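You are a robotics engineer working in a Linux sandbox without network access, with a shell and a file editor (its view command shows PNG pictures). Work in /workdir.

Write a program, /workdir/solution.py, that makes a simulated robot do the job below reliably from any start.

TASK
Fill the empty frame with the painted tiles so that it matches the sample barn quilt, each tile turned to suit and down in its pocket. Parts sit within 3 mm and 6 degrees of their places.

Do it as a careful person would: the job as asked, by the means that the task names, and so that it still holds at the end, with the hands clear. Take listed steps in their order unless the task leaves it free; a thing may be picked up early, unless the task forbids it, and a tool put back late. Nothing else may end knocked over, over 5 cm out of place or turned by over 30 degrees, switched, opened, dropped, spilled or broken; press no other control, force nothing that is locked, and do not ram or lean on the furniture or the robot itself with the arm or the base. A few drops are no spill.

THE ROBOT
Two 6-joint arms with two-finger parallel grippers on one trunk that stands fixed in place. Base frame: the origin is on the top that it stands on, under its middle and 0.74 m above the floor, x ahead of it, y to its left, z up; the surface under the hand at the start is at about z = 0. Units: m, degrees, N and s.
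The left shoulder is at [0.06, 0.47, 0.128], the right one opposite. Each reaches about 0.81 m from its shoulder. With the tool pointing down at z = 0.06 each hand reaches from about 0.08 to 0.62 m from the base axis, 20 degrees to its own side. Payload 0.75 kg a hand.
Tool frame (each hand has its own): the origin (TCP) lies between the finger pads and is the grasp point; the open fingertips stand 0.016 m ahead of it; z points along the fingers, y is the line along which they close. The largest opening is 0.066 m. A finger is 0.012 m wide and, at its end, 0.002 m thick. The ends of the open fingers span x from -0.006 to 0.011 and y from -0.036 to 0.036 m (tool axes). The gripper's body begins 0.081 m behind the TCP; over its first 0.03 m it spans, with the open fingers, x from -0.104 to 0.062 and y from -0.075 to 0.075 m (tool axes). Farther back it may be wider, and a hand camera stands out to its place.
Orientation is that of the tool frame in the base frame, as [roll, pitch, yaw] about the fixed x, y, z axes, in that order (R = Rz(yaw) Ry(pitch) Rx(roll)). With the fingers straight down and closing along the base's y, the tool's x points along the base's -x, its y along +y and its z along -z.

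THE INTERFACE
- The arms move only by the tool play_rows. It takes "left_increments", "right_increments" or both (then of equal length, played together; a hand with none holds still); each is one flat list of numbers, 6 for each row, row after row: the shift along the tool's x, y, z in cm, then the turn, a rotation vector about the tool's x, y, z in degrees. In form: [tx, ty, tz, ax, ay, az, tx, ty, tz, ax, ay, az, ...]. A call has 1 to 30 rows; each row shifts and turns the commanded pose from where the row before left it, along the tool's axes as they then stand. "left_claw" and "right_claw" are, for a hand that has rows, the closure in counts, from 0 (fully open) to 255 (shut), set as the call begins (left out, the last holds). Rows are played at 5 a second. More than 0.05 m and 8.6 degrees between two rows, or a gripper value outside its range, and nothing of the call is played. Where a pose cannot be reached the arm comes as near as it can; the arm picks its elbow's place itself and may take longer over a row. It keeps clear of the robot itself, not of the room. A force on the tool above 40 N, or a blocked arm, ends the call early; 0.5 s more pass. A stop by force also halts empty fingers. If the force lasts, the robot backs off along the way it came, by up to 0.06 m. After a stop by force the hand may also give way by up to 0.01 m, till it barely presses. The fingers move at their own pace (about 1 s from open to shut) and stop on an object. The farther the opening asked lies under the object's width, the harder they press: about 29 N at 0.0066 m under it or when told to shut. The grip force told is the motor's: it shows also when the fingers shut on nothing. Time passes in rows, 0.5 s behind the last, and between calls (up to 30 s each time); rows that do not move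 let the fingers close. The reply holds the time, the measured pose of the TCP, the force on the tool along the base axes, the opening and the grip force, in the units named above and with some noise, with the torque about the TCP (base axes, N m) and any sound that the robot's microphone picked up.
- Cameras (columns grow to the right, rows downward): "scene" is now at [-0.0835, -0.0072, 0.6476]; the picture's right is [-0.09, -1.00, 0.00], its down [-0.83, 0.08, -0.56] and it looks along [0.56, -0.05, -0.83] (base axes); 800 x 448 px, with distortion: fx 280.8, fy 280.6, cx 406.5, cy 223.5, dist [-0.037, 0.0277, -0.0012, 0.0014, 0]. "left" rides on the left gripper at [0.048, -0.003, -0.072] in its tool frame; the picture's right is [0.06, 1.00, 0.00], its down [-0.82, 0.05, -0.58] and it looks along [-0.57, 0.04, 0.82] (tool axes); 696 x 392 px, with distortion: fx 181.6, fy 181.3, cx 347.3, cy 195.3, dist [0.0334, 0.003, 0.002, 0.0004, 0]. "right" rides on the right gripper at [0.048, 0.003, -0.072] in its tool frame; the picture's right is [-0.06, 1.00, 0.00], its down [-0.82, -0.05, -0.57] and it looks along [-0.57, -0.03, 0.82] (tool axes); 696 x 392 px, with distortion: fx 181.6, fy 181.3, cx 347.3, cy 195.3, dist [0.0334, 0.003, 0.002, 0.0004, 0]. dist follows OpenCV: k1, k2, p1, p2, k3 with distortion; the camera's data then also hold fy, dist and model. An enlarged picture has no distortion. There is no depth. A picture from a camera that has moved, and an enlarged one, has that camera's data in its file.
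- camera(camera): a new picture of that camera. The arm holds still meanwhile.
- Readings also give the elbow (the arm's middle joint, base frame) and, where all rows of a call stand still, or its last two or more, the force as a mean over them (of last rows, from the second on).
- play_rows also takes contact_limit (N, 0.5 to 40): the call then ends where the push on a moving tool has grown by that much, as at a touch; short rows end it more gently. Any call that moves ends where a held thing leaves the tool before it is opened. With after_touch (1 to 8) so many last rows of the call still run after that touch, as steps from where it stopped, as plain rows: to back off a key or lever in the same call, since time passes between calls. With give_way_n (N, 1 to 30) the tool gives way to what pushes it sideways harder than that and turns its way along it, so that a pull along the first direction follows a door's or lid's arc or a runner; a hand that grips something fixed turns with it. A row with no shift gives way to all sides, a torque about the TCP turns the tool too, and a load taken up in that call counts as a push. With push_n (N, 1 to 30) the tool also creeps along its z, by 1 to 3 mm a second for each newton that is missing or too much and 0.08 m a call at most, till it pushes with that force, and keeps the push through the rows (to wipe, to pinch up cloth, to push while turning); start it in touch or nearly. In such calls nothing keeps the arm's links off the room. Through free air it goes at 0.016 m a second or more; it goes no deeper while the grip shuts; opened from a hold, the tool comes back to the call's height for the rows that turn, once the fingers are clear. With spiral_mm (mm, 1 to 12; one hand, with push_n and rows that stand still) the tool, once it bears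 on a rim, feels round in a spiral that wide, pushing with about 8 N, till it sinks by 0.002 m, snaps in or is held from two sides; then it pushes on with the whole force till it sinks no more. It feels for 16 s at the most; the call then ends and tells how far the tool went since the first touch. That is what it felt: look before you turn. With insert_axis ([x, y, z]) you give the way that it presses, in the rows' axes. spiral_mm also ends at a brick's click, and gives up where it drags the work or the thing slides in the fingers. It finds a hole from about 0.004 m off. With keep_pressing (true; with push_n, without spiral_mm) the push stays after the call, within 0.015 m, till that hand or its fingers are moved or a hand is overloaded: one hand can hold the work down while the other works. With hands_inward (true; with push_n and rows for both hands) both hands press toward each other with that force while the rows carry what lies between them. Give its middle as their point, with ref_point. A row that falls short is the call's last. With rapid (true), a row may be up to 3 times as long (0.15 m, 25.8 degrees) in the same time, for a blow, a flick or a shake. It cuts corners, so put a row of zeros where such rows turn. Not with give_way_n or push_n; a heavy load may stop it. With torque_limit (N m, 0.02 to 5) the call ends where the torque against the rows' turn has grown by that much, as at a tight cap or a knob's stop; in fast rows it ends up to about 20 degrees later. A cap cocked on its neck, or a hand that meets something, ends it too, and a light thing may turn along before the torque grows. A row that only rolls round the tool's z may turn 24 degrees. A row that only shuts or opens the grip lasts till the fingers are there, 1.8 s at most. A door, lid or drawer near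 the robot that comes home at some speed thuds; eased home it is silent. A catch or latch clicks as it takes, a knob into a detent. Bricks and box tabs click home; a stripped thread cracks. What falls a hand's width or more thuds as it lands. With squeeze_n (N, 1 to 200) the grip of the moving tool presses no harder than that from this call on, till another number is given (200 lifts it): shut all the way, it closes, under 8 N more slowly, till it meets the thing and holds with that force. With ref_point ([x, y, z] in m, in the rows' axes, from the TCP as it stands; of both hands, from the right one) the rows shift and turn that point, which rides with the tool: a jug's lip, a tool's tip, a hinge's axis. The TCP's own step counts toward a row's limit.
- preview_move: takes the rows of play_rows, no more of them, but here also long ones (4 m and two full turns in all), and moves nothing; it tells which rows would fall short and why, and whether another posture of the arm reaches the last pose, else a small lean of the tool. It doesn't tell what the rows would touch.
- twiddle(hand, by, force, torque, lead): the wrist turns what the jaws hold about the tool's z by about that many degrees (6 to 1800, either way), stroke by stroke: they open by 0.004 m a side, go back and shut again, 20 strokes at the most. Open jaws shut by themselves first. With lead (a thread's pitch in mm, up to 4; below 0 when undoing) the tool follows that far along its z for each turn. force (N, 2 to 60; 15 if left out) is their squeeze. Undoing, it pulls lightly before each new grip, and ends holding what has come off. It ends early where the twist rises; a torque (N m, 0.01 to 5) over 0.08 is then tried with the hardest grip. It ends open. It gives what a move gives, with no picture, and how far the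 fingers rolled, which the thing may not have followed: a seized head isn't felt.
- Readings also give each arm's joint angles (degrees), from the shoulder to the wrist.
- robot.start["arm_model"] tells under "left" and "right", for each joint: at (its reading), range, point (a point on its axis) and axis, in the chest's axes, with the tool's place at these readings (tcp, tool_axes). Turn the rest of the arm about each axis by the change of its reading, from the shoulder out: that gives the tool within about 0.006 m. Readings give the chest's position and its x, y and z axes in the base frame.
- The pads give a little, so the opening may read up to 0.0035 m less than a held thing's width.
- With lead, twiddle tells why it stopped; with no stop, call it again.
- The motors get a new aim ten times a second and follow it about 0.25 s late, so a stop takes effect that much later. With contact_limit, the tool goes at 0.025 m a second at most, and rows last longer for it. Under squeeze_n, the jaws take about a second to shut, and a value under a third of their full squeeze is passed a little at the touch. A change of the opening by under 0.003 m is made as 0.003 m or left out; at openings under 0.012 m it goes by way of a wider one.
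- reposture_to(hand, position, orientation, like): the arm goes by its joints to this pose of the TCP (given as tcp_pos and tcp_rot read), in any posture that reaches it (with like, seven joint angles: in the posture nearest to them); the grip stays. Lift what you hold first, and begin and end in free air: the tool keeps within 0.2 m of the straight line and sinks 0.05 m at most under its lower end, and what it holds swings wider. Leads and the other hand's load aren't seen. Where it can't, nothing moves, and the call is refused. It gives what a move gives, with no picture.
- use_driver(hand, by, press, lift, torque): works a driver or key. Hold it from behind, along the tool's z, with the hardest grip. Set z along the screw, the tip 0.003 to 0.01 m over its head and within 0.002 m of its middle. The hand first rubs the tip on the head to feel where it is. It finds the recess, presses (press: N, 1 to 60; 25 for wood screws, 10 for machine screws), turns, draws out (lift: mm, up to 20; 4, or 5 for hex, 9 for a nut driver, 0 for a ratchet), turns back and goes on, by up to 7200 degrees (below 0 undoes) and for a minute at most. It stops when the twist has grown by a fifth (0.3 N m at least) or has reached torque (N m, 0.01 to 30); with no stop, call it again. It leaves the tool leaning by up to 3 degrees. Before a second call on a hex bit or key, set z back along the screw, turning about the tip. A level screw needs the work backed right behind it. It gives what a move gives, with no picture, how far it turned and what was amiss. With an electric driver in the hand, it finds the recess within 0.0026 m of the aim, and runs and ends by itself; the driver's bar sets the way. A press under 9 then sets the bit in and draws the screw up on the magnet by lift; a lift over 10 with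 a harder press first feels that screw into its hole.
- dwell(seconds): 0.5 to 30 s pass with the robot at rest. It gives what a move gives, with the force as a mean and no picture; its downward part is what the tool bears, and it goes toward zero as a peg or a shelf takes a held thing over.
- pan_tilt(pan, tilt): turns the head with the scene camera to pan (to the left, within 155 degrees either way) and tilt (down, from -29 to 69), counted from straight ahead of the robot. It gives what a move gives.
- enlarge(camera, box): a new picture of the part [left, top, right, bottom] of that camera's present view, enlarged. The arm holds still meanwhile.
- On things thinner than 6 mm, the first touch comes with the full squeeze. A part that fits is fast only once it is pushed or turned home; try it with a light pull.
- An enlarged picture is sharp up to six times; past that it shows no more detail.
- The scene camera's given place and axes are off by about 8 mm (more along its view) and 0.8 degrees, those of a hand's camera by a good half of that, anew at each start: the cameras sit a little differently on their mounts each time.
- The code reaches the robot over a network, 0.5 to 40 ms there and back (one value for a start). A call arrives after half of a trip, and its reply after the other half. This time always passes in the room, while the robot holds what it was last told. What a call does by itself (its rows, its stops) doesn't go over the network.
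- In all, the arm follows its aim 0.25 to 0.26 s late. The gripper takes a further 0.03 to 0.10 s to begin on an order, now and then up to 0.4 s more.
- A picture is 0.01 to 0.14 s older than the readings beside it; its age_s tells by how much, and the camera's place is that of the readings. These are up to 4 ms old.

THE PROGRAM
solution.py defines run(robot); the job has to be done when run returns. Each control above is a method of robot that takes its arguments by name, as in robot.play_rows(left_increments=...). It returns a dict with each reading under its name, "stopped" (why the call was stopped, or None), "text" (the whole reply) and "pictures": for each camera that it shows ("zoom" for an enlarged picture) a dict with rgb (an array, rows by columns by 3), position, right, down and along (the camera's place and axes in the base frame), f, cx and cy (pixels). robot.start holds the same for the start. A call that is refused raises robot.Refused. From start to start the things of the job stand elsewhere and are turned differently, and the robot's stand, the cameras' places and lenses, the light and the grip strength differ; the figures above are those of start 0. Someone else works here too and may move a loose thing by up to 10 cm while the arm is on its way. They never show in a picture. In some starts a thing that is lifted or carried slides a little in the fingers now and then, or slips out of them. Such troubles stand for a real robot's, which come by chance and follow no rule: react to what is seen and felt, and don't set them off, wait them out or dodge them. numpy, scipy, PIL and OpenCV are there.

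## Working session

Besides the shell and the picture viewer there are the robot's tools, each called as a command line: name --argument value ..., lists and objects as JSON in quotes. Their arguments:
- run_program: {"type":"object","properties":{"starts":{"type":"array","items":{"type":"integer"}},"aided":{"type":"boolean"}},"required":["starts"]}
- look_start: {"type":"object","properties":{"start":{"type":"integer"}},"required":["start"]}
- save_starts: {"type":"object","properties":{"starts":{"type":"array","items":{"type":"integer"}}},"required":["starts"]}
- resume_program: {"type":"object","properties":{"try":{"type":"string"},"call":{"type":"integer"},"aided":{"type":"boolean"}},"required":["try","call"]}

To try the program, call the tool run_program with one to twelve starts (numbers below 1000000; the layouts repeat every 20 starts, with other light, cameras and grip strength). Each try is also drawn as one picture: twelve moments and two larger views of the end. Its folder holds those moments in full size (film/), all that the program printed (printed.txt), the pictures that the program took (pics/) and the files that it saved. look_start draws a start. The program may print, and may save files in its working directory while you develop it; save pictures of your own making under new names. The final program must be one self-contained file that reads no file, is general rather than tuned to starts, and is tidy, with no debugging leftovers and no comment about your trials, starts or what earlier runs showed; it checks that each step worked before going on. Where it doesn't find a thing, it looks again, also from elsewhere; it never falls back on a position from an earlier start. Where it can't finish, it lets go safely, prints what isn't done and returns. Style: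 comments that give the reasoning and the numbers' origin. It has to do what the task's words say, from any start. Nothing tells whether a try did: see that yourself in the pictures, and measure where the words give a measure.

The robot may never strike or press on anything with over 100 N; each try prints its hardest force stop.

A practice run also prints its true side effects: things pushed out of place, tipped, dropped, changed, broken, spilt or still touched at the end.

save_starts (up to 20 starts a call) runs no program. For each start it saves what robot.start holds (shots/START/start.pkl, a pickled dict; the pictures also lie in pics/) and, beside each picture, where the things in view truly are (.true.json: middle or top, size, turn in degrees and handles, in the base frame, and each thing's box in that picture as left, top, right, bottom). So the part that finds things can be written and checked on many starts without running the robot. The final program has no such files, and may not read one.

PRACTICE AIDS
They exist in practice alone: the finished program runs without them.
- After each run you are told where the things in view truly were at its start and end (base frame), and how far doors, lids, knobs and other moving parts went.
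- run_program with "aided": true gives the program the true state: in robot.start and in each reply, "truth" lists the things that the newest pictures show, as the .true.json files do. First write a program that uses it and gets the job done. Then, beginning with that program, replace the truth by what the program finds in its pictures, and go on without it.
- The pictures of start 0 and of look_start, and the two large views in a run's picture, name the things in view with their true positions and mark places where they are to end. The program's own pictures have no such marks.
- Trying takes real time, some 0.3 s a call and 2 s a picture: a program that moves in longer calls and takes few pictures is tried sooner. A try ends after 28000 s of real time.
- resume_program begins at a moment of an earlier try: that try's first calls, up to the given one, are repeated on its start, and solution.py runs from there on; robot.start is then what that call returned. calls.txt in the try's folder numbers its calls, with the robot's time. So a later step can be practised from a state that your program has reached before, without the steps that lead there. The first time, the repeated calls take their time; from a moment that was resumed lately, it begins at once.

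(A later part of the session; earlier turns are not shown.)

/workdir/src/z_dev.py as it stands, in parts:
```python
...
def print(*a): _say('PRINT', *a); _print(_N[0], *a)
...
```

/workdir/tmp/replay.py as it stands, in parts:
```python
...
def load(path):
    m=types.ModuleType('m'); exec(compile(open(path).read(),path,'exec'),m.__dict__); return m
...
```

run_program --starts '[72,33,34,38,74,76,77,80,35,51,32,79]'

```text
start 72: the program ran to its end; ended at 908 s after 446 calls; force stops 0; side effects: none; picture: runs/018_start72/film.png
truly, at the start (base frame, m): pink and yellow tile middle [0.346, 0.115, 0.018], turned 11.0 degrees; pink and yellow tile middle [0.261, 0.278, 0.018], turned -32.0 degrees; pink and yellow tile middle [0.179, -0.225, 0.015], turned 139.0 degrees; pink and yellow tile middle [0.451, 0.331, 0.016], turned -90.0 degrees; teal and cream tile middle [0.523, 0.215, 0.015], turned -93.0 degrees; teal and cream tile middle [0.196, 0.093, 0.018], turned -6.0 degrees; teal and cream tile middle [0.489, -0.249, 0.018], turned 69.0 degrees; teal and cream tile middle [0.348, -0.275, 0.018], turned -89.0 degrees; blue and cream tile middle [0.487, -0.033, 0.018], turned 52.0 degrees; blue and cream tile middle [0.419, 0.259, 0.018], turned 67.0 degrees; blue and cream tile middle [0.51, -0.345, 0.018], turned 47.0 degrees; blue and cream tile middle [0.507, 0.144, 0.018], turned -27.0 degrees; red and cream tile middle [0.368, 0.192, 0.018], turned -58.0 degrees; red and cream tile middle [0.222, -0.388, 0.018], turned 101.0 degrees; red and cream tile middle [0.449, -0.431, 0.018], turned -115.0 degrees; red and cream tile middle [0.259, -0.31, 0.018], turned 81.0 degrees
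truly, at the end (base frame, m): pink and yellow tile middle [0.339, -0.053, 0.024], turned 89.0 degrees; pink and yellow tile middle [0.295, -0.053, 0.024], turned 180.0 degrees; pink and yellow tile middle [0.339, -0.097, 0.024], turned 0.0 degrees; pink and yellow tile middle [0.295, -0.097, 0.024], turned -90.0 degrees; teal and cream tile middle [0.25, -0.052, 0.024], turned 180.0 degrees; teal and cream tile middle [0.339, -0.009, 0.024], turned 90.0 degrees; teal and cream tile middle [0.294, -0.14, 0.024], turned -91.0 degrees; teal and cream tile middle [0.383, -0.097, 0.024], turned 0.0 degrees; blue and cream tile middle [0.383, -0.053, 0.024], turned -90.0 degrees; blue and cream tile middle [0.295, -0.008, 0.024], turned -1.0 degrees; blue and cream tile middle [0.338, -0.141, 0.024], turned 180.0 degrees; blue and cream tile middle [0.25, -0.096, 0.024], turned 90.0 degrees; red and cream tile middle [0.384, -0.009, 0.024], turned 180.0 degrees; red and cream tile middle [0.251, -0.008, 0.024], turned -91.0 degrees; red and cream tile middle [0.25, -0.141, 0.024], turned 0.0 degrees; red and cream tile middle [0.382, -0.141, 0.024], turned 89.0 degrees
143 Looking again: the red tile is not where it was
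446 The quilt is complete.
calls 446 real 2569 cpu 51 INSERT 16 TRY 17 SETDOWN 3 INSPECT 0 survey 3

start 33: the program ran to its end; ended at 755 s after 387 calls; force stops 0; side effects: none; picture: runs/018_start33/film.png
truly, at the start (base frame, m): pink and yellow tile middle [0.363, 0.348, 0.018], turned 172.0 degrees; pink and yellow tile middle [0.182, 0.379, 0.015], turned 153.0 degrees; pink and yellow tile middle [0.345, -0.296, 0.018], turned -19.0 degrees; pink and yellow tile middle [0.508, 0.223, 0.018], turned -148.0 degrees; teal and cream tile middle [0.438, 0.207, 0.018], turned 158.0 degrees; teal and cream tile middle [0.46, 0.337, 0.018], turned -56.0 degrees; teal and cream tile middle [0.282, -0.218, 0.018], turned 88.0 degrees; teal and cream tile middle [0.506, -0.302, 0.018], turned 130.0 degrees; blue and cream tile middle [0.203, -0.258, 0.018], turned -147.0 degrees; blue and cream tile middle [0.178, 0.187, 0.015], turned 129.0 degrees; blue and cream tile middle [0.48, -0.034, 0.018], turned -111.0 degrees; blue and cream tile middle [0.251, 0.113, 0.018], turned 92.0 degrees; red and cream tile middle [0.479, 0.048, 0.018], turned -9.0 degrees; red and cream tile middle [0.351, -0.188, 0.018], turned 7.0 degrees; red and cream tile middle [0.28, -0.424, 0.018], turned -114.0 degrees; red and cream tile middle [0.229, -0.341, 0.018], turned -94.0 degrees
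truly, at the end (base frame, m): pink and yellow tile middle [0.338, -0.001, 0.024], turned 90.0 degrees; pink and yellow tile middle [0.294, -0.045, 0.024], turned -90.0 degrees; pink and yellow tile middle [0.338, -0.045, 0.024], turned 0.0 degrees; pink and yellow tile middle [0.294, -0.002, 0.024], turned 180.0 degrees; teal and cream tile middle [0.25, -0.001, 0.024], turned 180.0 degrees; teal and cream tile middle [0.339, 0.042, 0.024], turned 90.0 degrees; teal and cream tile middle [0.382, -0.045, 0.024], turned 0.0 degrees; teal and cream tile middle [0.293, -0.089, 0.024], turned -90.0 degrees; blue and cream tile middle [0.338, -0.089, 0.024], turned 180.0 degrees; blue and cream tile middle [0.25, -0.045, 0.024], turned 90.0 degrees; blue and cream tile middle [0.382, -0.001, 0.024], turned -90.0 degrees; blue and cream tile middle [0.294, 0.043, 0.024], turned 0.0 degrees; red and cream tile middle [0.251, 0.043, 0.024], turned -90.0 degrees; red and cream tile middle [0.382, -0.089, 0.024], turned 90.0 degrees; red and cream tile middle [0.25, -0.089, 0.024], turned 0.0 degrees; red and cream tile middle [0.382, 0.042, 0.024], turned 180.0 degrees
387 The quilt is complete.
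calls 387 real 2078 cpu 37 INSERT 16 TRY 16 SETDOWN 2 INSPECT 0 survey 2

start 34: the program ran to its end; ended at 799 s after 405 calls; force stops 0; side effects: none; picture: runs/018_start34/film.png
truly, at the start (base frame, m): pink and yellow tile middle [0.341, 0.388, 0.018], turned -56.0 degrees; pink and yellow tile middle [0.331, 0.297, 0.018], turned -85.0 degrees; pink and yellow tile middle [0.47, -0.04, 0.018], turned -33.0 degrees; pink and yellow tile middle [0.196, 0.24, 0.018], turned -13.0 degrees; teal and cream tile middle [0.177, 0.1, 0.014], turned 177.0 degrees; teal and cream tile middle [0.47, 0.401, 0.018], turned 55.0 degrees; teal and cream tile middle [0.509, -0.19, 0.018], turned 146.0 degrees; teal and cream tile middle [0.304, -0.382, 0.016], turned 157.0 degrees; blue and cream tile middle [0.345, -0.293, 0.018], turned -101.0 degrees; blue and cream tile middle [0.483, 0.119, 0.018], turned 151.0 degrees; blue and cream tile middle [0.391, -0.129, 0.018], turned -157.0 degrees; blue and cream tile middle [0.47, 0.274, 0.018], turned -155.0 degrees; red and cream tile middle [0.406, 0.303, 0.018], turned -74.0 degrees; red and cream tile middle [0.501, -0.311, 0.018], turned -59.0 degrees; red and cream tile middle [0.194, -0.287, 0.018], turned -10.0 degrees; red and cream tile middle [0.25, -0.219, 0.018], turned -144.0 degrees
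truly, at the end (base frame, m): pink and yellow tile middle [0.338, 0.049, 0.024], turned 90.0 degrees; pink and yellow tile middle [0.295, 0.048, 0.024], turned 180.0 degrees; pink and yellow tile middle [0.339, 0.005, 0.024], turned 0.0 degrees; pink and yellow tile middle [0.295, 0.005, 0.024], turned -90.0 degrees; teal and cream tile middle [0.251, 0.048, 0.024], turned 180.0 degrees; teal and cream tile middle [0.339, 0.092, 0.024], turned 90.0 degrees; teal and cream tile middle [0.294, -0.039, 0.024], turned -90.0 degrees; teal and cream tile middle [0.383, 0.005, 0.024], turned 0.0 degrees; blue and cream tile middle [0.339, -0.039, 0.024], turned 180.0 degrees; blue and cream tile middle [0.294, 0.093, 0.024], turned 0.0 degrees; blue and cream tile middle [0.251, 0.005, 0.024], turned 90.0 degrees; blue and cream tile middle [0.383, 0.048, 0.024], turned -90.0 degrees; red and cream tile middle [0.383, 0.093, 0.024], turned 180.0 degrees; red and cream tile middle [0.25, -0.04, 0.024], turned 0.0 degrees; red and cream tile middle [0.251, 0.093, 0.024], turned -90.0 degrees; red and cream tile middle [0.383, -0.039, 0.024], turned 90.0 degrees
58 Looking again: the blue tile is not where it was
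405 The quilt is complete.
calls 405 real 2290 cpu 42 INSERT 16 TRY 16 SETDOWN 2 INSPECT 0 survey 3

start 38: the program ran to its end; ended at 761 s after 388 calls; force stops 0; side effects: none; picture: runs/018_start38/film.png
truly, at the start (base frame, m): pink and yellow tile middle [0.414, 0.287, 0.018], turned -120.0 degrees; pink and yellow tile middle [0.204, 0.201, 0.018], turned 29.0 degrees; pink and yellow tile middle [0.415, -0.371, 0.018], turned 73.0 degrees; pink and yellow tile middle [0.482, 0.064, 0.018], turned 33.0 degrees; teal and cream tile middle [0.3, 0.433, 0.016], turned -100.0 degrees; teal and cream tile middle [0.483, 0.238, 0.018], turned 69.0 degrees; teal and cream tile middle [0.423, -0.243, 0.018], turned -145.0 degrees; teal and cream tile middle [0.355, -0.15, 0.018], turned -113.0 degrees; blue and cream tile middle [0.5, -0.295, 0.018], turned 116.0 degrees; blue and cream tile middle [0.495, 0.318, 0.018], turned -100.0 degrees; blue and cream tile middle [0.22, -0.311, 0.018], turned -103.0 degrees; blue and cream tile middle [0.212, 0.3, 0.018], turned 91.0 degrees; red and cream tile middle [0.392, 0.201, 0.018], turned 105.0 degrees; red and cream tile middle [0.177, -0.221, 0.015], turned -121.0 degrees; red and cream tile middle [0.262, -0.209, 0.018], turned -66.0 degrees; red and cream tile middle [0.334, -0.31, 0.018], turned -31.0 degrees
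truly, at the end (base frame, m): pink and yellow tile middle [0.293, 0.048, 0.024], turned 180.0 degrees; pink and yellow tile middle [0.338, 0.004, 0.024], turned 0.0 degrees; pink and yellow tile middle [0.294, 0.004, 0.024], turned -90.0 degrees; pink and yellow tile middle [0.337, 0.049, 0.024], turned 90.0 degrees; teal and cream tile middle [0.337, 0.093, 0.024], turned 90.0 degrees; teal and cream tile middle [0.25, 0.048, 0.024], turned 180.0 degrees; teal and cream tile middle [0.381, 0.005, 0.024], turned 0.0 degrees; teal and cream tile middle [0.293, -0.039, 0.024], turned -90.0 degrees; blue and cream tile middle [0.249, 0.005, 0.024], turned 90.0 degrees; blue and cream tile middle [0.293, 0.093, 0.024], turned 0.0 degrees; blue and cream tile middle [0.338, -0.039, 0.024], turned 180.0 degrees; blue and cream tile middle [0.381, 0.048, 0.024], turned -90.0 degrees; red and cream tile middle [0.381, 0.093, 0.024], turned -180.0 degrees; red and cream tile middle [0.249, -0.04, 0.024], turned 0.0 degrees; red and cream tile middle [0.249, 0.093, 0.024], turned -90.0 degrees; red and cream tile middle [0.381, -0.039, 0.024], turned 90.0 degrees
119 Looking again: the teal tile is not where it was
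388 The quilt is complete.
calls 388 real 2183 cpu 42 INSERT 16 TRY 16 SETDOWN 1 INSPECT 0 survey 3

start 74: the program ran to its end; ended at 793 s after 403 calls; force stops 0; side effects: none; picture: runs/018_start74/film.png
truly, at the start (base frame, m): pink and yellow tile middle [0.341, 0.388, 0.018], turned -56.0 degrees; pink and yellow tile middle [0.331, 0.297, 0.018], turned -85.0 degrees; pink and yellow tile middle [0.47, -0.04, 0.018], turned -33.0 degrees; pink and yellow tile middle [0.196, 0.24, 0.018], turned -13.0 degrees; teal and cream tile middle [0.177, 0.1, 0.014], turned 177.0 degrees; teal and cream tile middle [0.47, 0.401, 0.018], turned 55.0 degrees; teal and cream tile middle [0.509, -0.19, 0.018], turned 146.0 degrees; teal and cream tile middle [0.304, -0.382, 0.016], turned 157.0 degrees; blue and cream tile middle [0.345, -0.293, 0.018], turned -101.0 degrees; blue and cream tile middle [0.483, 0.119, 0.018], turned 151.0 degrees; blue and cream tile middle [0.391, -0.129, 0.018], turned -157.0 degrees; blue and cream tile middle [0.47, 0.274, 0.018], turned -155.0 degrees; red and cream tile middle [0.406, 0.303, 0.018], turned -74.0 degrees; red and cream tile middle [0.501, -0.311, 0.018], turned -59.0 degrees; red and cream tile middle [0.194, -0.287, 0.018], turned -10.0 degrees; red and cream tile middle [0.25, -0.219, 0.018], turned -144.0 degrees
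truly, at the end (base frame, m): pink and yellow tile middle [0.338, 0.049, 0.024], turned 90.0 degrees; pink and yellow tile middle [0.295, 0.048, 0.024], turned 180.0 degrees; pink and yellow tile middle [0.339, 0.004, 0.024], turned 0.0 degrees; pink and yellow tile middle [0.295, 0.005, 0.024], turned -90.0 degrees; teal and cream tile middle [0.25, 0.049, 0.024], turned 180.0 degrees; teal and cream tile middle [0.339, 0.092, 0.024], turned 90.0 degrees; teal and cream tile middle [0.293, -0.039, 0.024], turned -90.0 degrees; teal and cream tile middle [0.383, 0.004, 0.024], turned 0.0 degrees; blue and cream tile middle [0.338, -0.04, 0.024], turned 180.0 degrees; blue and cream tile middle [0.294, 0.093, 0.024], turned 0.0 degrees; blue and cream tile middle [0.25, 0.005, 0.024], turned 90.0 degrees; blue and cream tile middle [0.383, 0.048, 0.024], turned -90.0 degrees; red and cream tile middle [0.383, 0.092, 0.024], turned 180.0 degrees; red and cream tile middle [0.382, -0.04, 0.024], turned 90.0 degrees; red and cream tile middle [0.251, 0.093, 0.024], turned -90.0 degrees; red and cream tile middle [0.25, -0.04, 0.024], turned 0.0 degrees
104 Looking again: the red tile is not where it was
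403 The quilt is complete.
calls 403 real 2265 cpu 43 INSERT 16 TRY 16 SETDOWN 1 INSPECT 0 survey 3

start 76: the program ran to its end; ended at 738 s after 377 calls; force stops 0; side effects: none; picture: runs/018_start76/film.png
truly, at the start (base frame, m): pink and yellow tile middle [0.408, 0.387, 0.015], turned -138.0 degrees; pink and yellow tile middle [0.358, 0.2, 0.018], turned -98.0 degrees; pink and yellow tile middle [0.477, -0.029, 0.018], turned -5.0 degrees; pink and yellow tile middle [0.52, 0.201, 0.016], turned -123.0 degrees; teal and cream tile middle [0.179, 0.177, 0.015], turned -9.0 degrees; teal and cream tile middle [0.483, 0.36, 0.018], turned 67.0 degrees; teal and cream tile middle [0.355, -0.328, 0.018], turned 60.0 degrees; teal and cream tile middle [0.186, -0.279, 0.016], turned -171.0 degrees; blue and cream tile middle [0.492, -0.438, 0.015], turned -147.0 degrees; blue and cream tile middle [0.178, 0.265, 0.015], turned -140.0 degrees; blue and cream tile middle [0.337, -0.422, 0.018], turned 48.0 degrees; blue and cream tile middle [0.341, 0.28, 0.018], turned -176.0 degrees; red and cream tile middle [0.432, 0.201, 0.018], turned 113.0 degrees; red and cream tile middle [0.419, -0.437, 0.015], turned -161.0 degrees; red and cream tile middle [0.467, -0.258, 0.018], turned -101.0 degrees; red and cream tile middle [0.261, -0.358, 0.018], turned 178.0 degrees
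truly, at the end (base frame, m): pink and yellow tile middle [0.294, 0.0, 0.024], turned 180.0 degrees; pink and yellow tile middle [0.338, 0.0, 0.024], turned 90.0 degrees; pink and yellow tile middle [0.338, -0.044, 0.024], turned 0.0 degrees; pink and yellow tile middle [0.294, -0.045, 0.024], turned -90.0 degrees; teal and cream tile middle [0.25, 0.0, 0.024], turned 180.0 degrees; teal and cream tile middle [0.339, 0.044, 0.024], turned 90.0 degrees; teal and cream tile middle [0.293, -0.088, 0.024], turned -90.0 degrees; teal and cream tile middle [0.382, -0.045, 0.024], turned -1.0 degrees; blue and cream tile middle [0.338, -0.088, 0.024], turned 179.0 degrees; blue and cream tile middle [0.25, -0.044, 0.024], turned 90.0 degrees; blue and cream tile middle [0.383, -0.001, 0.024], turned -90.0 degrees; blue and cream tile middle [0.295, 0.044, 0.024], turned 0.0 degrees; red and cream tile middle [0.383, 0.043, 0.024], turned 180.0 degrees; red and cream tile middle [0.382, -0.089, 0.024], turned 90.0 degrees; red and cream tile middle [0.25, 0.044, 0.024], turned -90.0 degrees; red and cream tile middle [0.249, -0.089, 0.024], turned 0.0 degrees
377 The quilt is complete.
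calls 377 real 2080 cpu 35 INSERT 16 TRY 16 SETDOWN 1 INSPECT 0 survey 2

start 77: the program ran to its end; ended at 833 s after 417 calls; force stops 0; side effects: none; picture: runs/018_start77/film.png
truly, at the start (base frame, m): pink and yellow tile middle [0.52, 0.234, 0.016], turned 0.0 degrees; pink and yellow tile middle [0.207, 0.064, 0.018], turned 176.0 degrees; pink and yellow tile middle [0.508, -0.357, 0.018], turned -133.0 degrees; pink and yellow tile middle [0.184, 0.187, 0.016], turned 56.0 degrees; teal and cream tile middle [0.377, 0.334, 0.016], turned -40.0 degrees; teal and cream tile middle [0.336, 0.1, 0.018], turned -90.0 degrees; teal and cream tile middle [0.278, -0.404, 0.018], turned 114.0 degrees; teal and cream tile middle [0.364, -0.352, 0.018], turned -11.0 degrees; blue and cream tile middle [0.487, -0.115, 0.018], turned -86.0 degrees; blue and cream tile middle [0.415, 0.257, 0.018], turned -67.0 degrees; blue and cream tile middle [0.202, -0.225, 0.018], turned -141.0 degrees; blue and cream tile middle [0.46, 0.014, 0.018], turned 145.0 degrees; red and cream tile middle [0.266, 0.232, 0.018], turned 163.0 degrees; red and cream tile middle [0.473, -0.186, 0.018], turned -151.0 degrees; red and cream tile middle [0.516, -0.283, 0.017], turned -74.0 degrees; red and cream tile middle [0.379, -0.214, 0.018], turned -98.0 degrees
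truly, at the end (base frame, m): pink and yellow tile middle [0.294, -0.052, 0.024], turned 180.0 degrees; pink and yellow tile middle [0.339, -0.095, 0.024], turned 0.0 degrees; pink and yellow tile middle [0.295, -0.096, 0.024], turned -90.0 degrees; pink and yellow tile middle [0.339, -0.052, 0.024], turned 90.0 degrees; teal and cream tile middle [0.339, -0.008, 0.024], turned 90.0 degrees; teal and cream tile middle [0.25, -0.051, 0.024], turned 180.0 degrees; teal and cream tile middle [0.383, -0.096, 0.024], turned 0.0 degrees; teal and cream tile middle [0.294, -0.139, 0.024], turned -90.0 degrees; blue and cream tile middle [0.383, -0.052, 0.024], turned -90.0 degrees; blue and cream tile middle [0.295, -0.007, 0.024], turned 0.0 degrees; blue and cream tile middle [0.339, -0.14, 0.024], turned 180.0 degrees; blue and cream tile middle [0.25, -0.095, 0.024], turned 90.0 degrees; red and cream tile middle [0.383, -0.008, 0.024], turned 180.0 degrees; red and cream tile middle [0.251, -0.007, 0.024], turned -90.0 degrees; red and cream tile middle [0.25, -0.14, 0.024], turned 0.0 degrees; red and cream tile middle [0.382, -0.14, 0.024], turned 90.0 degrees
131 Looking again: the teal tile is not where it was
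174 Looking again: the left arm stopped: stopped in row 13 (left hand): the held thing left the tool; the commanded pose is now the measured one
417 The quilt is complete.
calls 417 real 2427 cpu 52 INSERT 16 TRY 18 SETDOWN 2 INSPECT 0 survey 4

start 80: the program ran to its end; ended at 817 s after 410 calls; force stops 0; side effects: none; picture: runs/018_start80/film.png
truly, at the start (base frame, m): pink and yellow tile middle [0.281, 0.244, 0.018], turned -145.0 degrees; pink and yellow tile middle [0.524, 0.286, 0.015], turned 60.0 degrees; pink and yellow tile middle [0.493, -0.071, 0.018], turned 133.0 degrees; pink and yellow tile middle [0.22, 0.109, 0.018], turned 107.0 degrees; teal and cream tile middle [0.367, 0.231, 0.018], turned -87.0 degrees; teal and cream tile middle [0.412, 0.072, 0.018], turned -69.0 degrees; teal and cream tile middle [0.213, -0.309, 0.018], turned 128.0 degrees; teal and cream tile middle [0.363, -0.338, 0.018], turned -42.0 degrees; blue and cream tile middle [0.519, -0.325, 0.016], turned 172.0 degrees; blue and cream tile middle [0.502, 0.095, 0.018], turned -73.0 degrees; blue and cream tile middle [0.326, -0.215, 0.018], turned -95.0 degrees; blue and cream tile middle [0.295, 0.127, 0.018], turned -24.0 degrees; red and cream tile middle [0.45, 0.331, 0.017], turned -163.0 degrees; red and cream tile middle [0.479, -0.425, 0.018], turned -176.0 degrees; red and cream tile middle [0.181, -0.225, 0.015], turned -119.0 degrees; red and cream tile middle [0.454, -0.144, 0.018], turned 0.0 degrees
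truly, at the end (base frame, m): pink and yellow tile middle [0.295, -0.053, 0.024], turned 180.0 degrees; pink and yellow tile middle [0.295, -0.097, 0.024], turned -90.0 degrees; pink and yellow tile middle [0.339, -0.096, 0.024], turned 0.0 degrees; pink and yellow tile middle [0.339, -0.053, 0.024], turned 90.0 degrees; teal and cream tile middle [0.339, -0.009, 0.024], turned 90.0 degrees; teal and cream tile middle [0.25, -0.052, 0.024], turned 180.0 degrees; teal and cream tile middle [0.383, -0.097, 0.024], turned 0.0 degrees; teal and cream tile middle [0.294, -0.14, 0.024], turned -90.0 degrees; blue and cream tile middle [0.383, -0.053, 0.024], turned -90.0 degrees; blue and cream tile middle [0.25, -0.096, 0.024], turned 90.0 degrees; blue and cream tile middle [0.339, -0.141, 0.024], turned 180.0 degrees; blue and cream tile middle [0.295, -0.009, 0.024], turned 0.0 degrees; red and cream tile middle [0.251, -0.008, 0.024], turned -91.0 degrees; red and cream tile middle [0.383, -0.009, 0.024], turned 180.0 degrees; red and cream tile middle [0.383, -0.141, 0.024], turned 90.0 degrees; red and cream tile middle [0.25, -0.141, 0.024], turned 0.0 degrees
410 The quilt is complete.
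calls 410 real 2286 cpu 36 INSERT 16 TRY 16 SETDOWN 3 INSPECT 0 survey 2

start 35: the program ran to its end; ended at 886 s after 433 calls; force stops 0; side effects: none; picture: runs/018_start35/film.png
truly, at the start (base frame, m): pink and yellow tile middle [0.51, 0.323, 0.018], turned 178.0 degrees; pink and yellow tile middle [0.355, 0.322, 0.018], turned 74.0 degrees; pink and yellow tile middle [0.466, 0.051, 0.018], turned -75.0 degrees; pink and yellow tile middle [0.525, 0.192, 0.015], turned -97.0 degrees; teal and cream tile middle [0.487, -0.07, 0.018], turned 123.0 degrees; teal and cream tile middle [0.45, 0.197, 0.018], turned 74.0 degrees; teal and cream tile middle [0.284, -0.392, 0.018], turned 57.0 degrees; teal and cream tile middle [0.408, -0.488, 0.015], turned -9.0 degrees; blue and cream tile middle [0.361, -0.235, 0.018], turned -78.0 degrees; blue and cream tile middle [0.343, 0.073, 0.018], turned -157.0 degrees; blue and cream tile middle [0.463, -0.412, 0.018], turned -32.0 degrees; blue and cream tile middle [0.442, 0.315, 0.018], turned 155.0 degrees; red and cream tile middle [0.194, 0.216, 0.018], turned 75.0 degrees; red and cream tile middle [0.202, -0.365, 0.018], turned 107.0 degrees; red and cream tile middle [0.395, -0.423, 0.018], turned -164.0 degrees; red and cream tile middle [0.295, -0.284, 0.018], turned -1.0 degrees
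truly, at the end (base frame, m): pink and yellow tile middle [0.294, -0.05, 0.024], turned 180.0 degrees; pink and yellow tile middle [0.338, -0.051, 0.024], turned 90.0 degrees; pink and yellow tile middle [0.294, -0.094, 0.024], turned -90.0 degrees; pink and yellow tile middle [0.338, -0.094, 0.024], turned 0.0 degrees; teal and cream tile middle [0.293, -0.138, 0.024], turned -90.0 degrees; teal and cream tile middle [0.338, -0.006, 0.024], turned 90.0 degrees; teal and cream tile middle [0.382, -0.094, 0.024], turned 0.0 degrees; teal and cream tile middle [0.249, -0.049, 0.024], turned 180.0 degrees; blue and cream tile middle [0.338, -0.139, 0.024], turned 180.0 degrees; blue and cream tile middle [0.249, -0.094, 0.024], turned 90.0 degrees; blue and cream tile middle [0.382, -0.051, 0.024], turned -90.0 degrees; blue and cream tile middle [0.294, -0.006, 0.024], turned 0.0 degrees; red and cream tile middle [0.382, -0.006, 0.024], turned 180.0 degrees; red and cream tile middle [0.25, -0.006, 0.024], turned -90.0 degrees; red and cream tile middle [0.249, -0.138, 0.024], turned 0.0 degrees; red and cream tile middle [0.381, -0.138, 0.024], turned 90.0 degrees
113 Looking again: the red tile is not where it was
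433 The quilt is complete.
calls 433 real 2640 cpu 48 INSERT 16 TRY 17 SETDOWN 3 INSPECT 0 survey 3

start 51: the program ran to its end; ended at 778 s after 395 calls; force stops 0; side effects: none; picture: runs/018_start51/film.png
truly, at the start (base frame, m): pink and yellow tile middle [0.504, 0.281, 0.018], turned 31.0 degrees; pink and yellow tile middle [0.492, 0.014, 0.018], turned -78.0 degrees; pink and yellow tile middle [0.479, 0.082, 0.018], turned 30.0 degrees; pink and yellow tile middle [0.364, 0.101, 0.018], turned 138.0 degrees; teal and cream tile middle [0.177, -0.152, 0.014], turned 100.0 degrees; teal and cream tile middle [0.385, 0.245, 0.018], turned -56.0 degrees; teal and cream tile middle [0.227, -0.245, 0.018], turned -44.0 degrees; teal and cream tile middle [0.313, -0.434, 0.018], turned -125.0 degrees; blue and cream tile middle [0.505, -0.415, 0.018], turned 29.0 degrees; blue and cream tile middle [0.47, -0.12, 0.018], turned 106.0 degrees; blue and cream tile middle [0.302, -0.316, 0.018], turned -177.0 degrees; blue and cream tile middle [0.229, 0.154, 0.018], turned 78.0 degrees; red and cream tile middle [0.336, 0.176, 0.018], turned -52.0 degrees; red and cream tile middle [0.416, -0.436, 0.018], turned -166.0 degrees; red and cream tile middle [0.351, -0.234, 0.018], turned 168.0 degrees; red and cream tile middle [0.232, -0.402, 0.018], turned -26.0 degrees
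truly, at the end (base frame, m): pink and yellow tile middle [0.339, -0.052, 0.024], turned 90.0 degrees; pink and yellow tile middle [0.339, -0.095, 0.024], turned 0.0 degrees; pink and yellow tile middle [0.295, -0.095, 0.024], turned -90.0 degrees; pink and yellow tile middle [0.295, -0.051, 0.024], turned 180.0 degrees; teal and cream tile middle [0.251, -0.052, 0.024], turned 180.0 degrees; teal and cream tile middle [0.339, -0.008, 0.024], turned 90.0 degrees; teal and cream tile middle [0.383, -0.096, 0.024], turned 0.0 degrees; teal and cream tile middle [0.294, -0.14, 0.024], turned -90.0 degrees; blue and cream tile middle [0.383, -0.052, 0.024], turned -90.0 degrees; blue and cream tile middle [0.339, -0.139, 0.024], turned 180.0 degrees; blue and cream tile middle [0.251, -0.095, 0.024], turned 90.0 degrees; blue and cream tile middle [0.295, -0.007, 0.024], turned 0.0 degrees; red and cream tile middle [0.251, -0.008, 0.024], turned -90.0 degrees; red and cream tile middle [0.383, -0.14, 0.024], turned 90.0 degrees; red and cream tile middle [0.251, -0.14, 0.024], turned 0.0 degrees; red and cream tile middle [0.383, -0.008, 0.024], turned 180.0 degrees
325 Looking again: the right arm would meet a joint's limit
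395 The quilt is complete.
calls 395 real 2163 cpu 44 INSERT 16 TRY 16 SETDOWN 2 INSPECT 0 survey 3

start 32: the program ran to its end; ended at 866 s after 423 calls; force stops 0; side effects: none; picture: runs/018_start32/film.png
truly, at the start (base frame, m): pink and yellow tile middle [0.346, 0.115, 0.018], turned 11.0 degrees; pink and yellow tile middle [0.261, 0.278, 0.018], turned -32.0 degrees; pink and yellow tile middle [0.179, -0.225, 0.015], turned 139.0 degrees; pink and yellow tile middle [0.451, 0.331, 0.016], turned -90.0 degrees; teal and cream tile middle [0.523, 0.215, 0.015], turned -93.0 degrees; teal and cream tile middle [0.196, 0.093, 0.018], turned -6.0 degrees; teal and cream tile middle [0.489, -0.249, 0.018], turned 69.0 degrees; teal and cream tile middle [0.348, -0.275, 0.018], turned -89.0 degrees; blue and cream tile middle [0.487, -0.033, 0.018], turned 52.0 degrees; blue and cream tile middle [0.419, 0.259, 0.018], turned 67.0 degrees; blue and cream tile middle [0.51, -0.345, 0.018], turned 47.0 degrees; blue and cream tile middle [0.507, 0.144, 0.018], turned -27.0 degrees; red and cream tile middle [0.368, 0.192, 0.018], turned -58.0 degrees; red and cream tile middle [0.222, -0.388, 0.018], turned 101.0 degrees; red and cream tile middle [0.449, -0.431, 0.018], turned -115.0 degrees; red and cream tile middle [0.259, -0.31, 0.018], turned 81.0 degrees
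truly, at the end (base frame, m): pink and yellow tile middle [0.294, -0.095, 0.024], turned -90.0 degrees; pink and yellow tile middle [0.294, -0.052, 0.024], turned -180.0 degrees; pink and yellow tile middle [0.337, -0.095, 0.024], turned 0.0 degrees; pink and yellow tile middle [0.337, -0.051, 0.024], turned 90.0 degrees; teal and cream tile middle [0.249, -0.052, 0.024], turned -180.0 degrees; teal and cream tile middle [0.337, -0.007, 0.024], turned 90.0 degrees; teal and cream tile middle [0.293, -0.14, 0.024], turned -90.0 degrees; teal and cream tile middle [0.381, -0.095, 0.024], turned 0.0 degrees; blue and cream tile middle [0.381, -0.051, 0.024], turned -90.0 degrees; blue and cream tile middle [0.293, -0.007, 0.024], turned 0.0 degrees; blue and cream tile middle [0.338, -0.14, 0.024], turned -180.0 degrees; blue and cream tile middle [0.249, -0.095, 0.024], turned 90.0 degrees; red and cream tile middle [0.381, -0.007, 0.024], turned -180.0 degrees; red and cream tile middle [0.249, -0.007, 0.024], turned -90.0 degrees; red and cream tile middle [0.249, -0.14, 0.024], turned 0.0 degrees; red and cream tile middle [0.381, -0.139, 0.024], turned 90.0 degrees
423 The quilt is complete.
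calls 423 real 2402 cpu 38 INSERT 16 TRY 16 SETDOWN 3 INSPECT 0 survey 2

start 79: the program ran to its end; ended at 708 s after 365 calls; force stops 0; side effects: none; picture: runs/018_start79/film.png
truly, at the start (base frame, m): pink and yellow tile middle [0.282, 0.272, 0.018], turned 38.0 degrees; pink and yellow tile middle [0.211, 0.158, 0.018], turned 7.0 degrees; pink and yellow tile middle [0.441, -0.441, 0.018], turned -118.0 degrees; pink and yellow tile middle [0.486, -0.152, 0.018], turned -28.0 degrees; teal and cream tile middle [0.315, 0.115, 0.018], turned -161.0 degrees; teal and cream tile middle [0.476, 0.028, 0.018], turned 5.0 degrees; teal and cream tile middle [0.495, -0.22, 0.018], turned -96.0 degrees; teal and cream tile middle [0.196, -0.34, 0.018], turned -50.0 degrees; blue and cream tile middle [0.204, -0.229, 0.018], turned 116.0 degrees; blue and cream tile middle [0.187, 0.233, 0.017], turned 162.0 degrees; blue and cream tile middle [0.381, -0.328, 0.018], turned -59.0 degrees; blue and cream tile middle [0.185, 0.078, 0.016], turned -178.0 degrees; red and cream tile middle [0.478, 0.172, 0.018], turned 59.0 degrees; red and cream tile middle [0.49, -0.319, 0.018], turned 106.0 degrees; red and cream tile middle [0.221, -0.417, 0.018], turned 89.0 degrees; red and cream tile middle [0.422, -0.239, 0.018], turned -177.0 degrees
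truly, at the end (base frame, m): pink and yellow tile middle [0.339, -0.051, 0.024], turned 90.0 degrees; pink and yellow tile middle [0.294, -0.05, 0.024], turned 180.0 degrees; pink and yellow tile middle [0.295, -0.094, 0.024], turned -90.0 degrees; pink and yellow tile middle [0.338, -0.094, 0.024], turned 0.0 degrees; teal and cream tile middle [0.25, -0.051, 0.024], turned 180.0 degrees; teal and cream tile middle [0.339, -0.007, 0.024], turned 90.0 degrees; teal and cream tile middle [0.382, -0.095, 0.024], turned 0.0 degrees; teal and cream tile middle [0.294, -0.138, 0.024], turned -90.0 degrees; blue and cream tile middle [0.25, -0.094, 0.024], turned 90.0 degrees; blue and cream tile middle [0.295, -0.007, 0.024], turned 0.0 degrees; blue and cream tile middle [0.383, -0.051, 0.024], turned -90.0 degrees; blue and cream tile middle [0.338, -0.139, 0.024], turned 180.0 degrees; red and cream tile middle [0.251, -0.006, 0.024], turned -90.0 degrees; red and cream tile middle [0.25, -0.139, 0.024], turned 0.0 degrees; red and cream tile middle [0.382, -0.139, 0.024], turned 90.0 degrees; red and cream tile middle [0.383, -0.007, 0.024], turned 180.0 degrees
186 Looking again: the blue tile is not where it was
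365 The quilt is complete.
calls 365 real 2111 cpu 44 INSERT 16 TRY 16 SETDOWN 1 INSPECT 0 survey 3
```

```bash
cd /workdir; ls shots | head -30; ls shots/1/pics; python - <<'E'
import json,glob
f=sorted(glob.glob('/workdir/shots/1/pics/*scene*.true.json'))[0]
d=json.load(open(f)); d=d if isinstance(d,list) else d.get('things',d)
print(len(d)); print([ (x.get('name')) for x in d] if isinstance(d,list) else d.keys()); print(d[0] if isinstance(d,list) else '')
E
cat tmp/pics.py; grep -n "scene" runs/017_start72/calls.txt | cut -c1-120 | head -40
```

```text
0
1
10
11
12
13
14
15
16
17
18
19
2
3
4
5
6
7
8
9
000_left.json
000_left.png
000_left.true.json
000_right.json
000_right.png
000_right.true.json
000_scene.json
000_scene.png
000_scene.true.json
16
['pink and yellow tile', 'pink and yellow tile', 'pink and yellow tile', 'pink and yellow tile', 'teal and cream tile', 'teal and cream tile', 'teal and cream tile', 'teal and cream tile', 'blue and cream tile', 'blue and cream tile', 'blue and cream tile', 'blue and cream tile', 'red and cream tile', 'red and cream tile', 'red and cream tile', 'red and cream tile']
{'name': 'pink and yellow tile', 'centre': [0.473, 0.168, 0.018], 'size': [0.04, 0.04, 0.018], 'yaw': 172.0, 'tilt': 0, 'foot_top_z': [0.009, 0.027], 'box': [319, 225, 337, 241]}
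import sys,cv2,glob; sys.path.insert(0,'tmp')
from plot import grid
def files(run):
    calls=[int(l.split()[0]) for l in open(run+'/calls.txt') if l.split()[-1] in('enlarge','camera')]
    F=sorted((f for f in glob.glob(run+'/pics/*.png') if '/000_' not in f),key=lambda f:int(f.split('/')[-1].split('_')[0]))
    return dict(zip(calls,F))
if __name__=='__main__':
    ims=[];F=files(sys.argv[1])
    for i in sys.argv[2].split(','):
        im=cv2.resize(cv2.imread(F[int(i)]),(696,390)); cv2.putText(im,i,(5,20),0,.7,(0,255,0),2); ims.append(im)
    grid(ims,2,sys.argv[3] if len(sys.argv)>3 else 'tmp/a.png')
```

```bash
cd /workdir; python - <<'E'
import pickle
for run in ('017_start72','018_start72'):
    s,L=pickle.load(open(f'/workdir/runs/{run}/log.pkl','rb'))
    print(run,[(i+1,k['box']) for i,(n,k,r) in enumerate(L) if n=='enlarge' and k['camera']=='scene' and k['box'][2]-k['box'][0]<200])
E
for r in 017_start72 018_start72; do echo $r; grep headtile runs/$r/trace.txt | awk '{print $1}' | uniq -c | tr '\n' ' '; echo; grep headtile runs/$r/trace.txt | tail -3; grep " frame " runs/$r/trace.txt | cut -c1-70 | awk 'NR%2==0' | tail -22; done
```

```text
017_start72 [(34, [374, 189, 529, 316]), (139, [374, 189, 529, 316]), (183, [374, 189, 529, 316]), (193, [374, 189, 529, 316]), (245, [374, 189, 529, 316]), (527, [374, 189, 529, 316]), (639, [374, 189, 529, 316])]
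018_start72 [(34, [374, 191, 530, 318]), (147, [374, 191, 530, 318]), (444, [374, 191, 530, 318])]
017_start72
      3 139       3 183       3 193       3 245      12 527      16 639 
639     headtile 0.95 38 [-2.6  7.5 -0.3  0.3 -0.3 -0.1] z 32.7
639     headtile 0.53 28 [-2.5  3.6 -0.2  0.5  0.4 -0.3] z 32.8
639     headtile 0.93 38 [-2.6  7.8 -0.4  0.3 -0.3 -0.2] z 32.6
12   frame l 0.89 326 [-4.1 -0.2 -1.2  0.6 -0.4 -0.3]
17   frame l 0.91 212 [ 0.1  0.3 -0.1  0.1 -0.   0. ]
25   frame r 0.88 319 [-4.8  3.1 -3.1 -1.2  0.7  0.6]
30   frame r 0.9 217 [ 0.5 -1.  -0.2 -0.   0.1 -0. ]
67   frame r 0.93 136 [-0.   0.6 -0.5  0.1 -0.1 -0. ]
105   frame r 0.82 93 [ 0.6 -0.4 -0.1 -0.1 -0.1  0. ]
120   frame r 0.82 86 [ 0.2 -0.1 -0.2  0.  -0.1  0. ]
151   frame r 0.93 65 [ 0.3 -0.2  0.4 -0.1 -0.1  0.1]
172   frame r 0.9 52 [ 0.1  0.3 -0.2  0.1 -0.1  0.1]
227   frame r 0.81 86 [-0.   0.7 -0.2  0.  -0.1 -0. ]
257   frame r 0.9 65 [ 0.2  0.2 -0.1 -0.1 -0.1  0.1]
273   frame r 0.86 49 [-0.1  0.4 -0.3 -0.  -0.1  0.1]
298   frame l 1.0 115 [ 1.3  0.7  0.3 -0.1 -0.   0. ]
351   frame r 0.74 85 [-0.7  2.4 -0.3 -0.3  0.   0.1]
405   frame l 0.89 83 [-1.7  2.1 -0.2  0.1 -0.  -0.1]
447   frame r 0.74 95 [-0.4  0.8 -0.2  0.2 -0.4 -0.3]
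485   frame r 0.97 70 [ 1.5 -0.3 -0.1 -0.  -0.1  0.2]
500   frame r 0.86 51 [-0.5  0.9 -0.1 -0.  -0.1 -0.4]
538   frame l 0.98 63 [-0.6  1.4  0.2  0.1 -0.1 -0.5]
569   frame l 0.82 53 [-0.7  1.3  1.   0.3 -0.1 -0.3]
624   frame r 0.8 48 [-2.6  2.1  0.5  0.1 -0.3 -0.4]
018_start72
      3 147      16 444 
444     headtile 0.98 52 [ 2.3  1.1  0.   0.3  0.1 -0.4] z 33.0
444     headtile 0.91 52 [ 2.1  1.3 -0.1  0.6  0.6 -0.3] z 32.9
444     headtile 0.95 54 [ 2.6  0.3 -0.1  0.5  0.4 -0.2] z 32.9
12   frame l 0.87 319 [-4.2 -1.2 -0.6  0.5 -0.2 -0.3]
17   frame l 0.91 208 [-0.2  0.5 -0.2 -0.  -0.  -0. ]
25   frame r 0.88 318 [-6.3  3.5 -2.8 -1.2  0.8  0.6]
30   frame r 0.89 213 [ 0.7 -1.  -0.6 -0.   0.1  0. ]
54   frame l 0.91 106 [ 0.7  0.3 -0.1 -0.1 -0.1 -0.1]
128   frame r 0.88 122 [ 0.7  1.3 -0.   0.2 -0.1  0.1]
177   frame l 0.97 111 [ 0.2 -0.8 -0.1  0.  -0.   0. ]
219   frame r 0.78 90 [-0.1  0.6  0.4 -0.2  0.1 -0.1]
261   frame l 0.88 86 [-0.7  0.7 -0.4  0.1  0.1  0.1]
321   frame r 0.74 92 [-0.4  0.9  0.3  0.3 -0.4 -0.1]
364   frame r 0.95 74 [-0.1 -1.3 -0.5 -0.1  0.1  0.1]
408   frame l 0.8 43 [ 0.4  0.2  0.2  0.2 -0.1 -0. ]
```

```bash
cd /workdir && cat build.sh && wc -l src/*.py && ls
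```

```text
#!/bin/sh
cd /workdir
if [ "$1" = final ]; then cat src/a_head.py src/b_vision.py src/c_arm.py src/d_job.py > solution.py
else cat src/a_head.py src/b_vision.py src/c_arm.py src/d_job.py src/z_dev.py > solution.py; fi
python -c "import ast;ast.parse(open('solution.py').read())"
  119 src/a_head.py
  525 src/b_vision.py
  389 src/c_arm.py
  644 src/d_job.py
  101 src/z_dev.py
 1778 total
build.sh
pics
runs
shots
solution.py
src
src_011
src_012
src_014
src_015
src_017
start0
tmp
```

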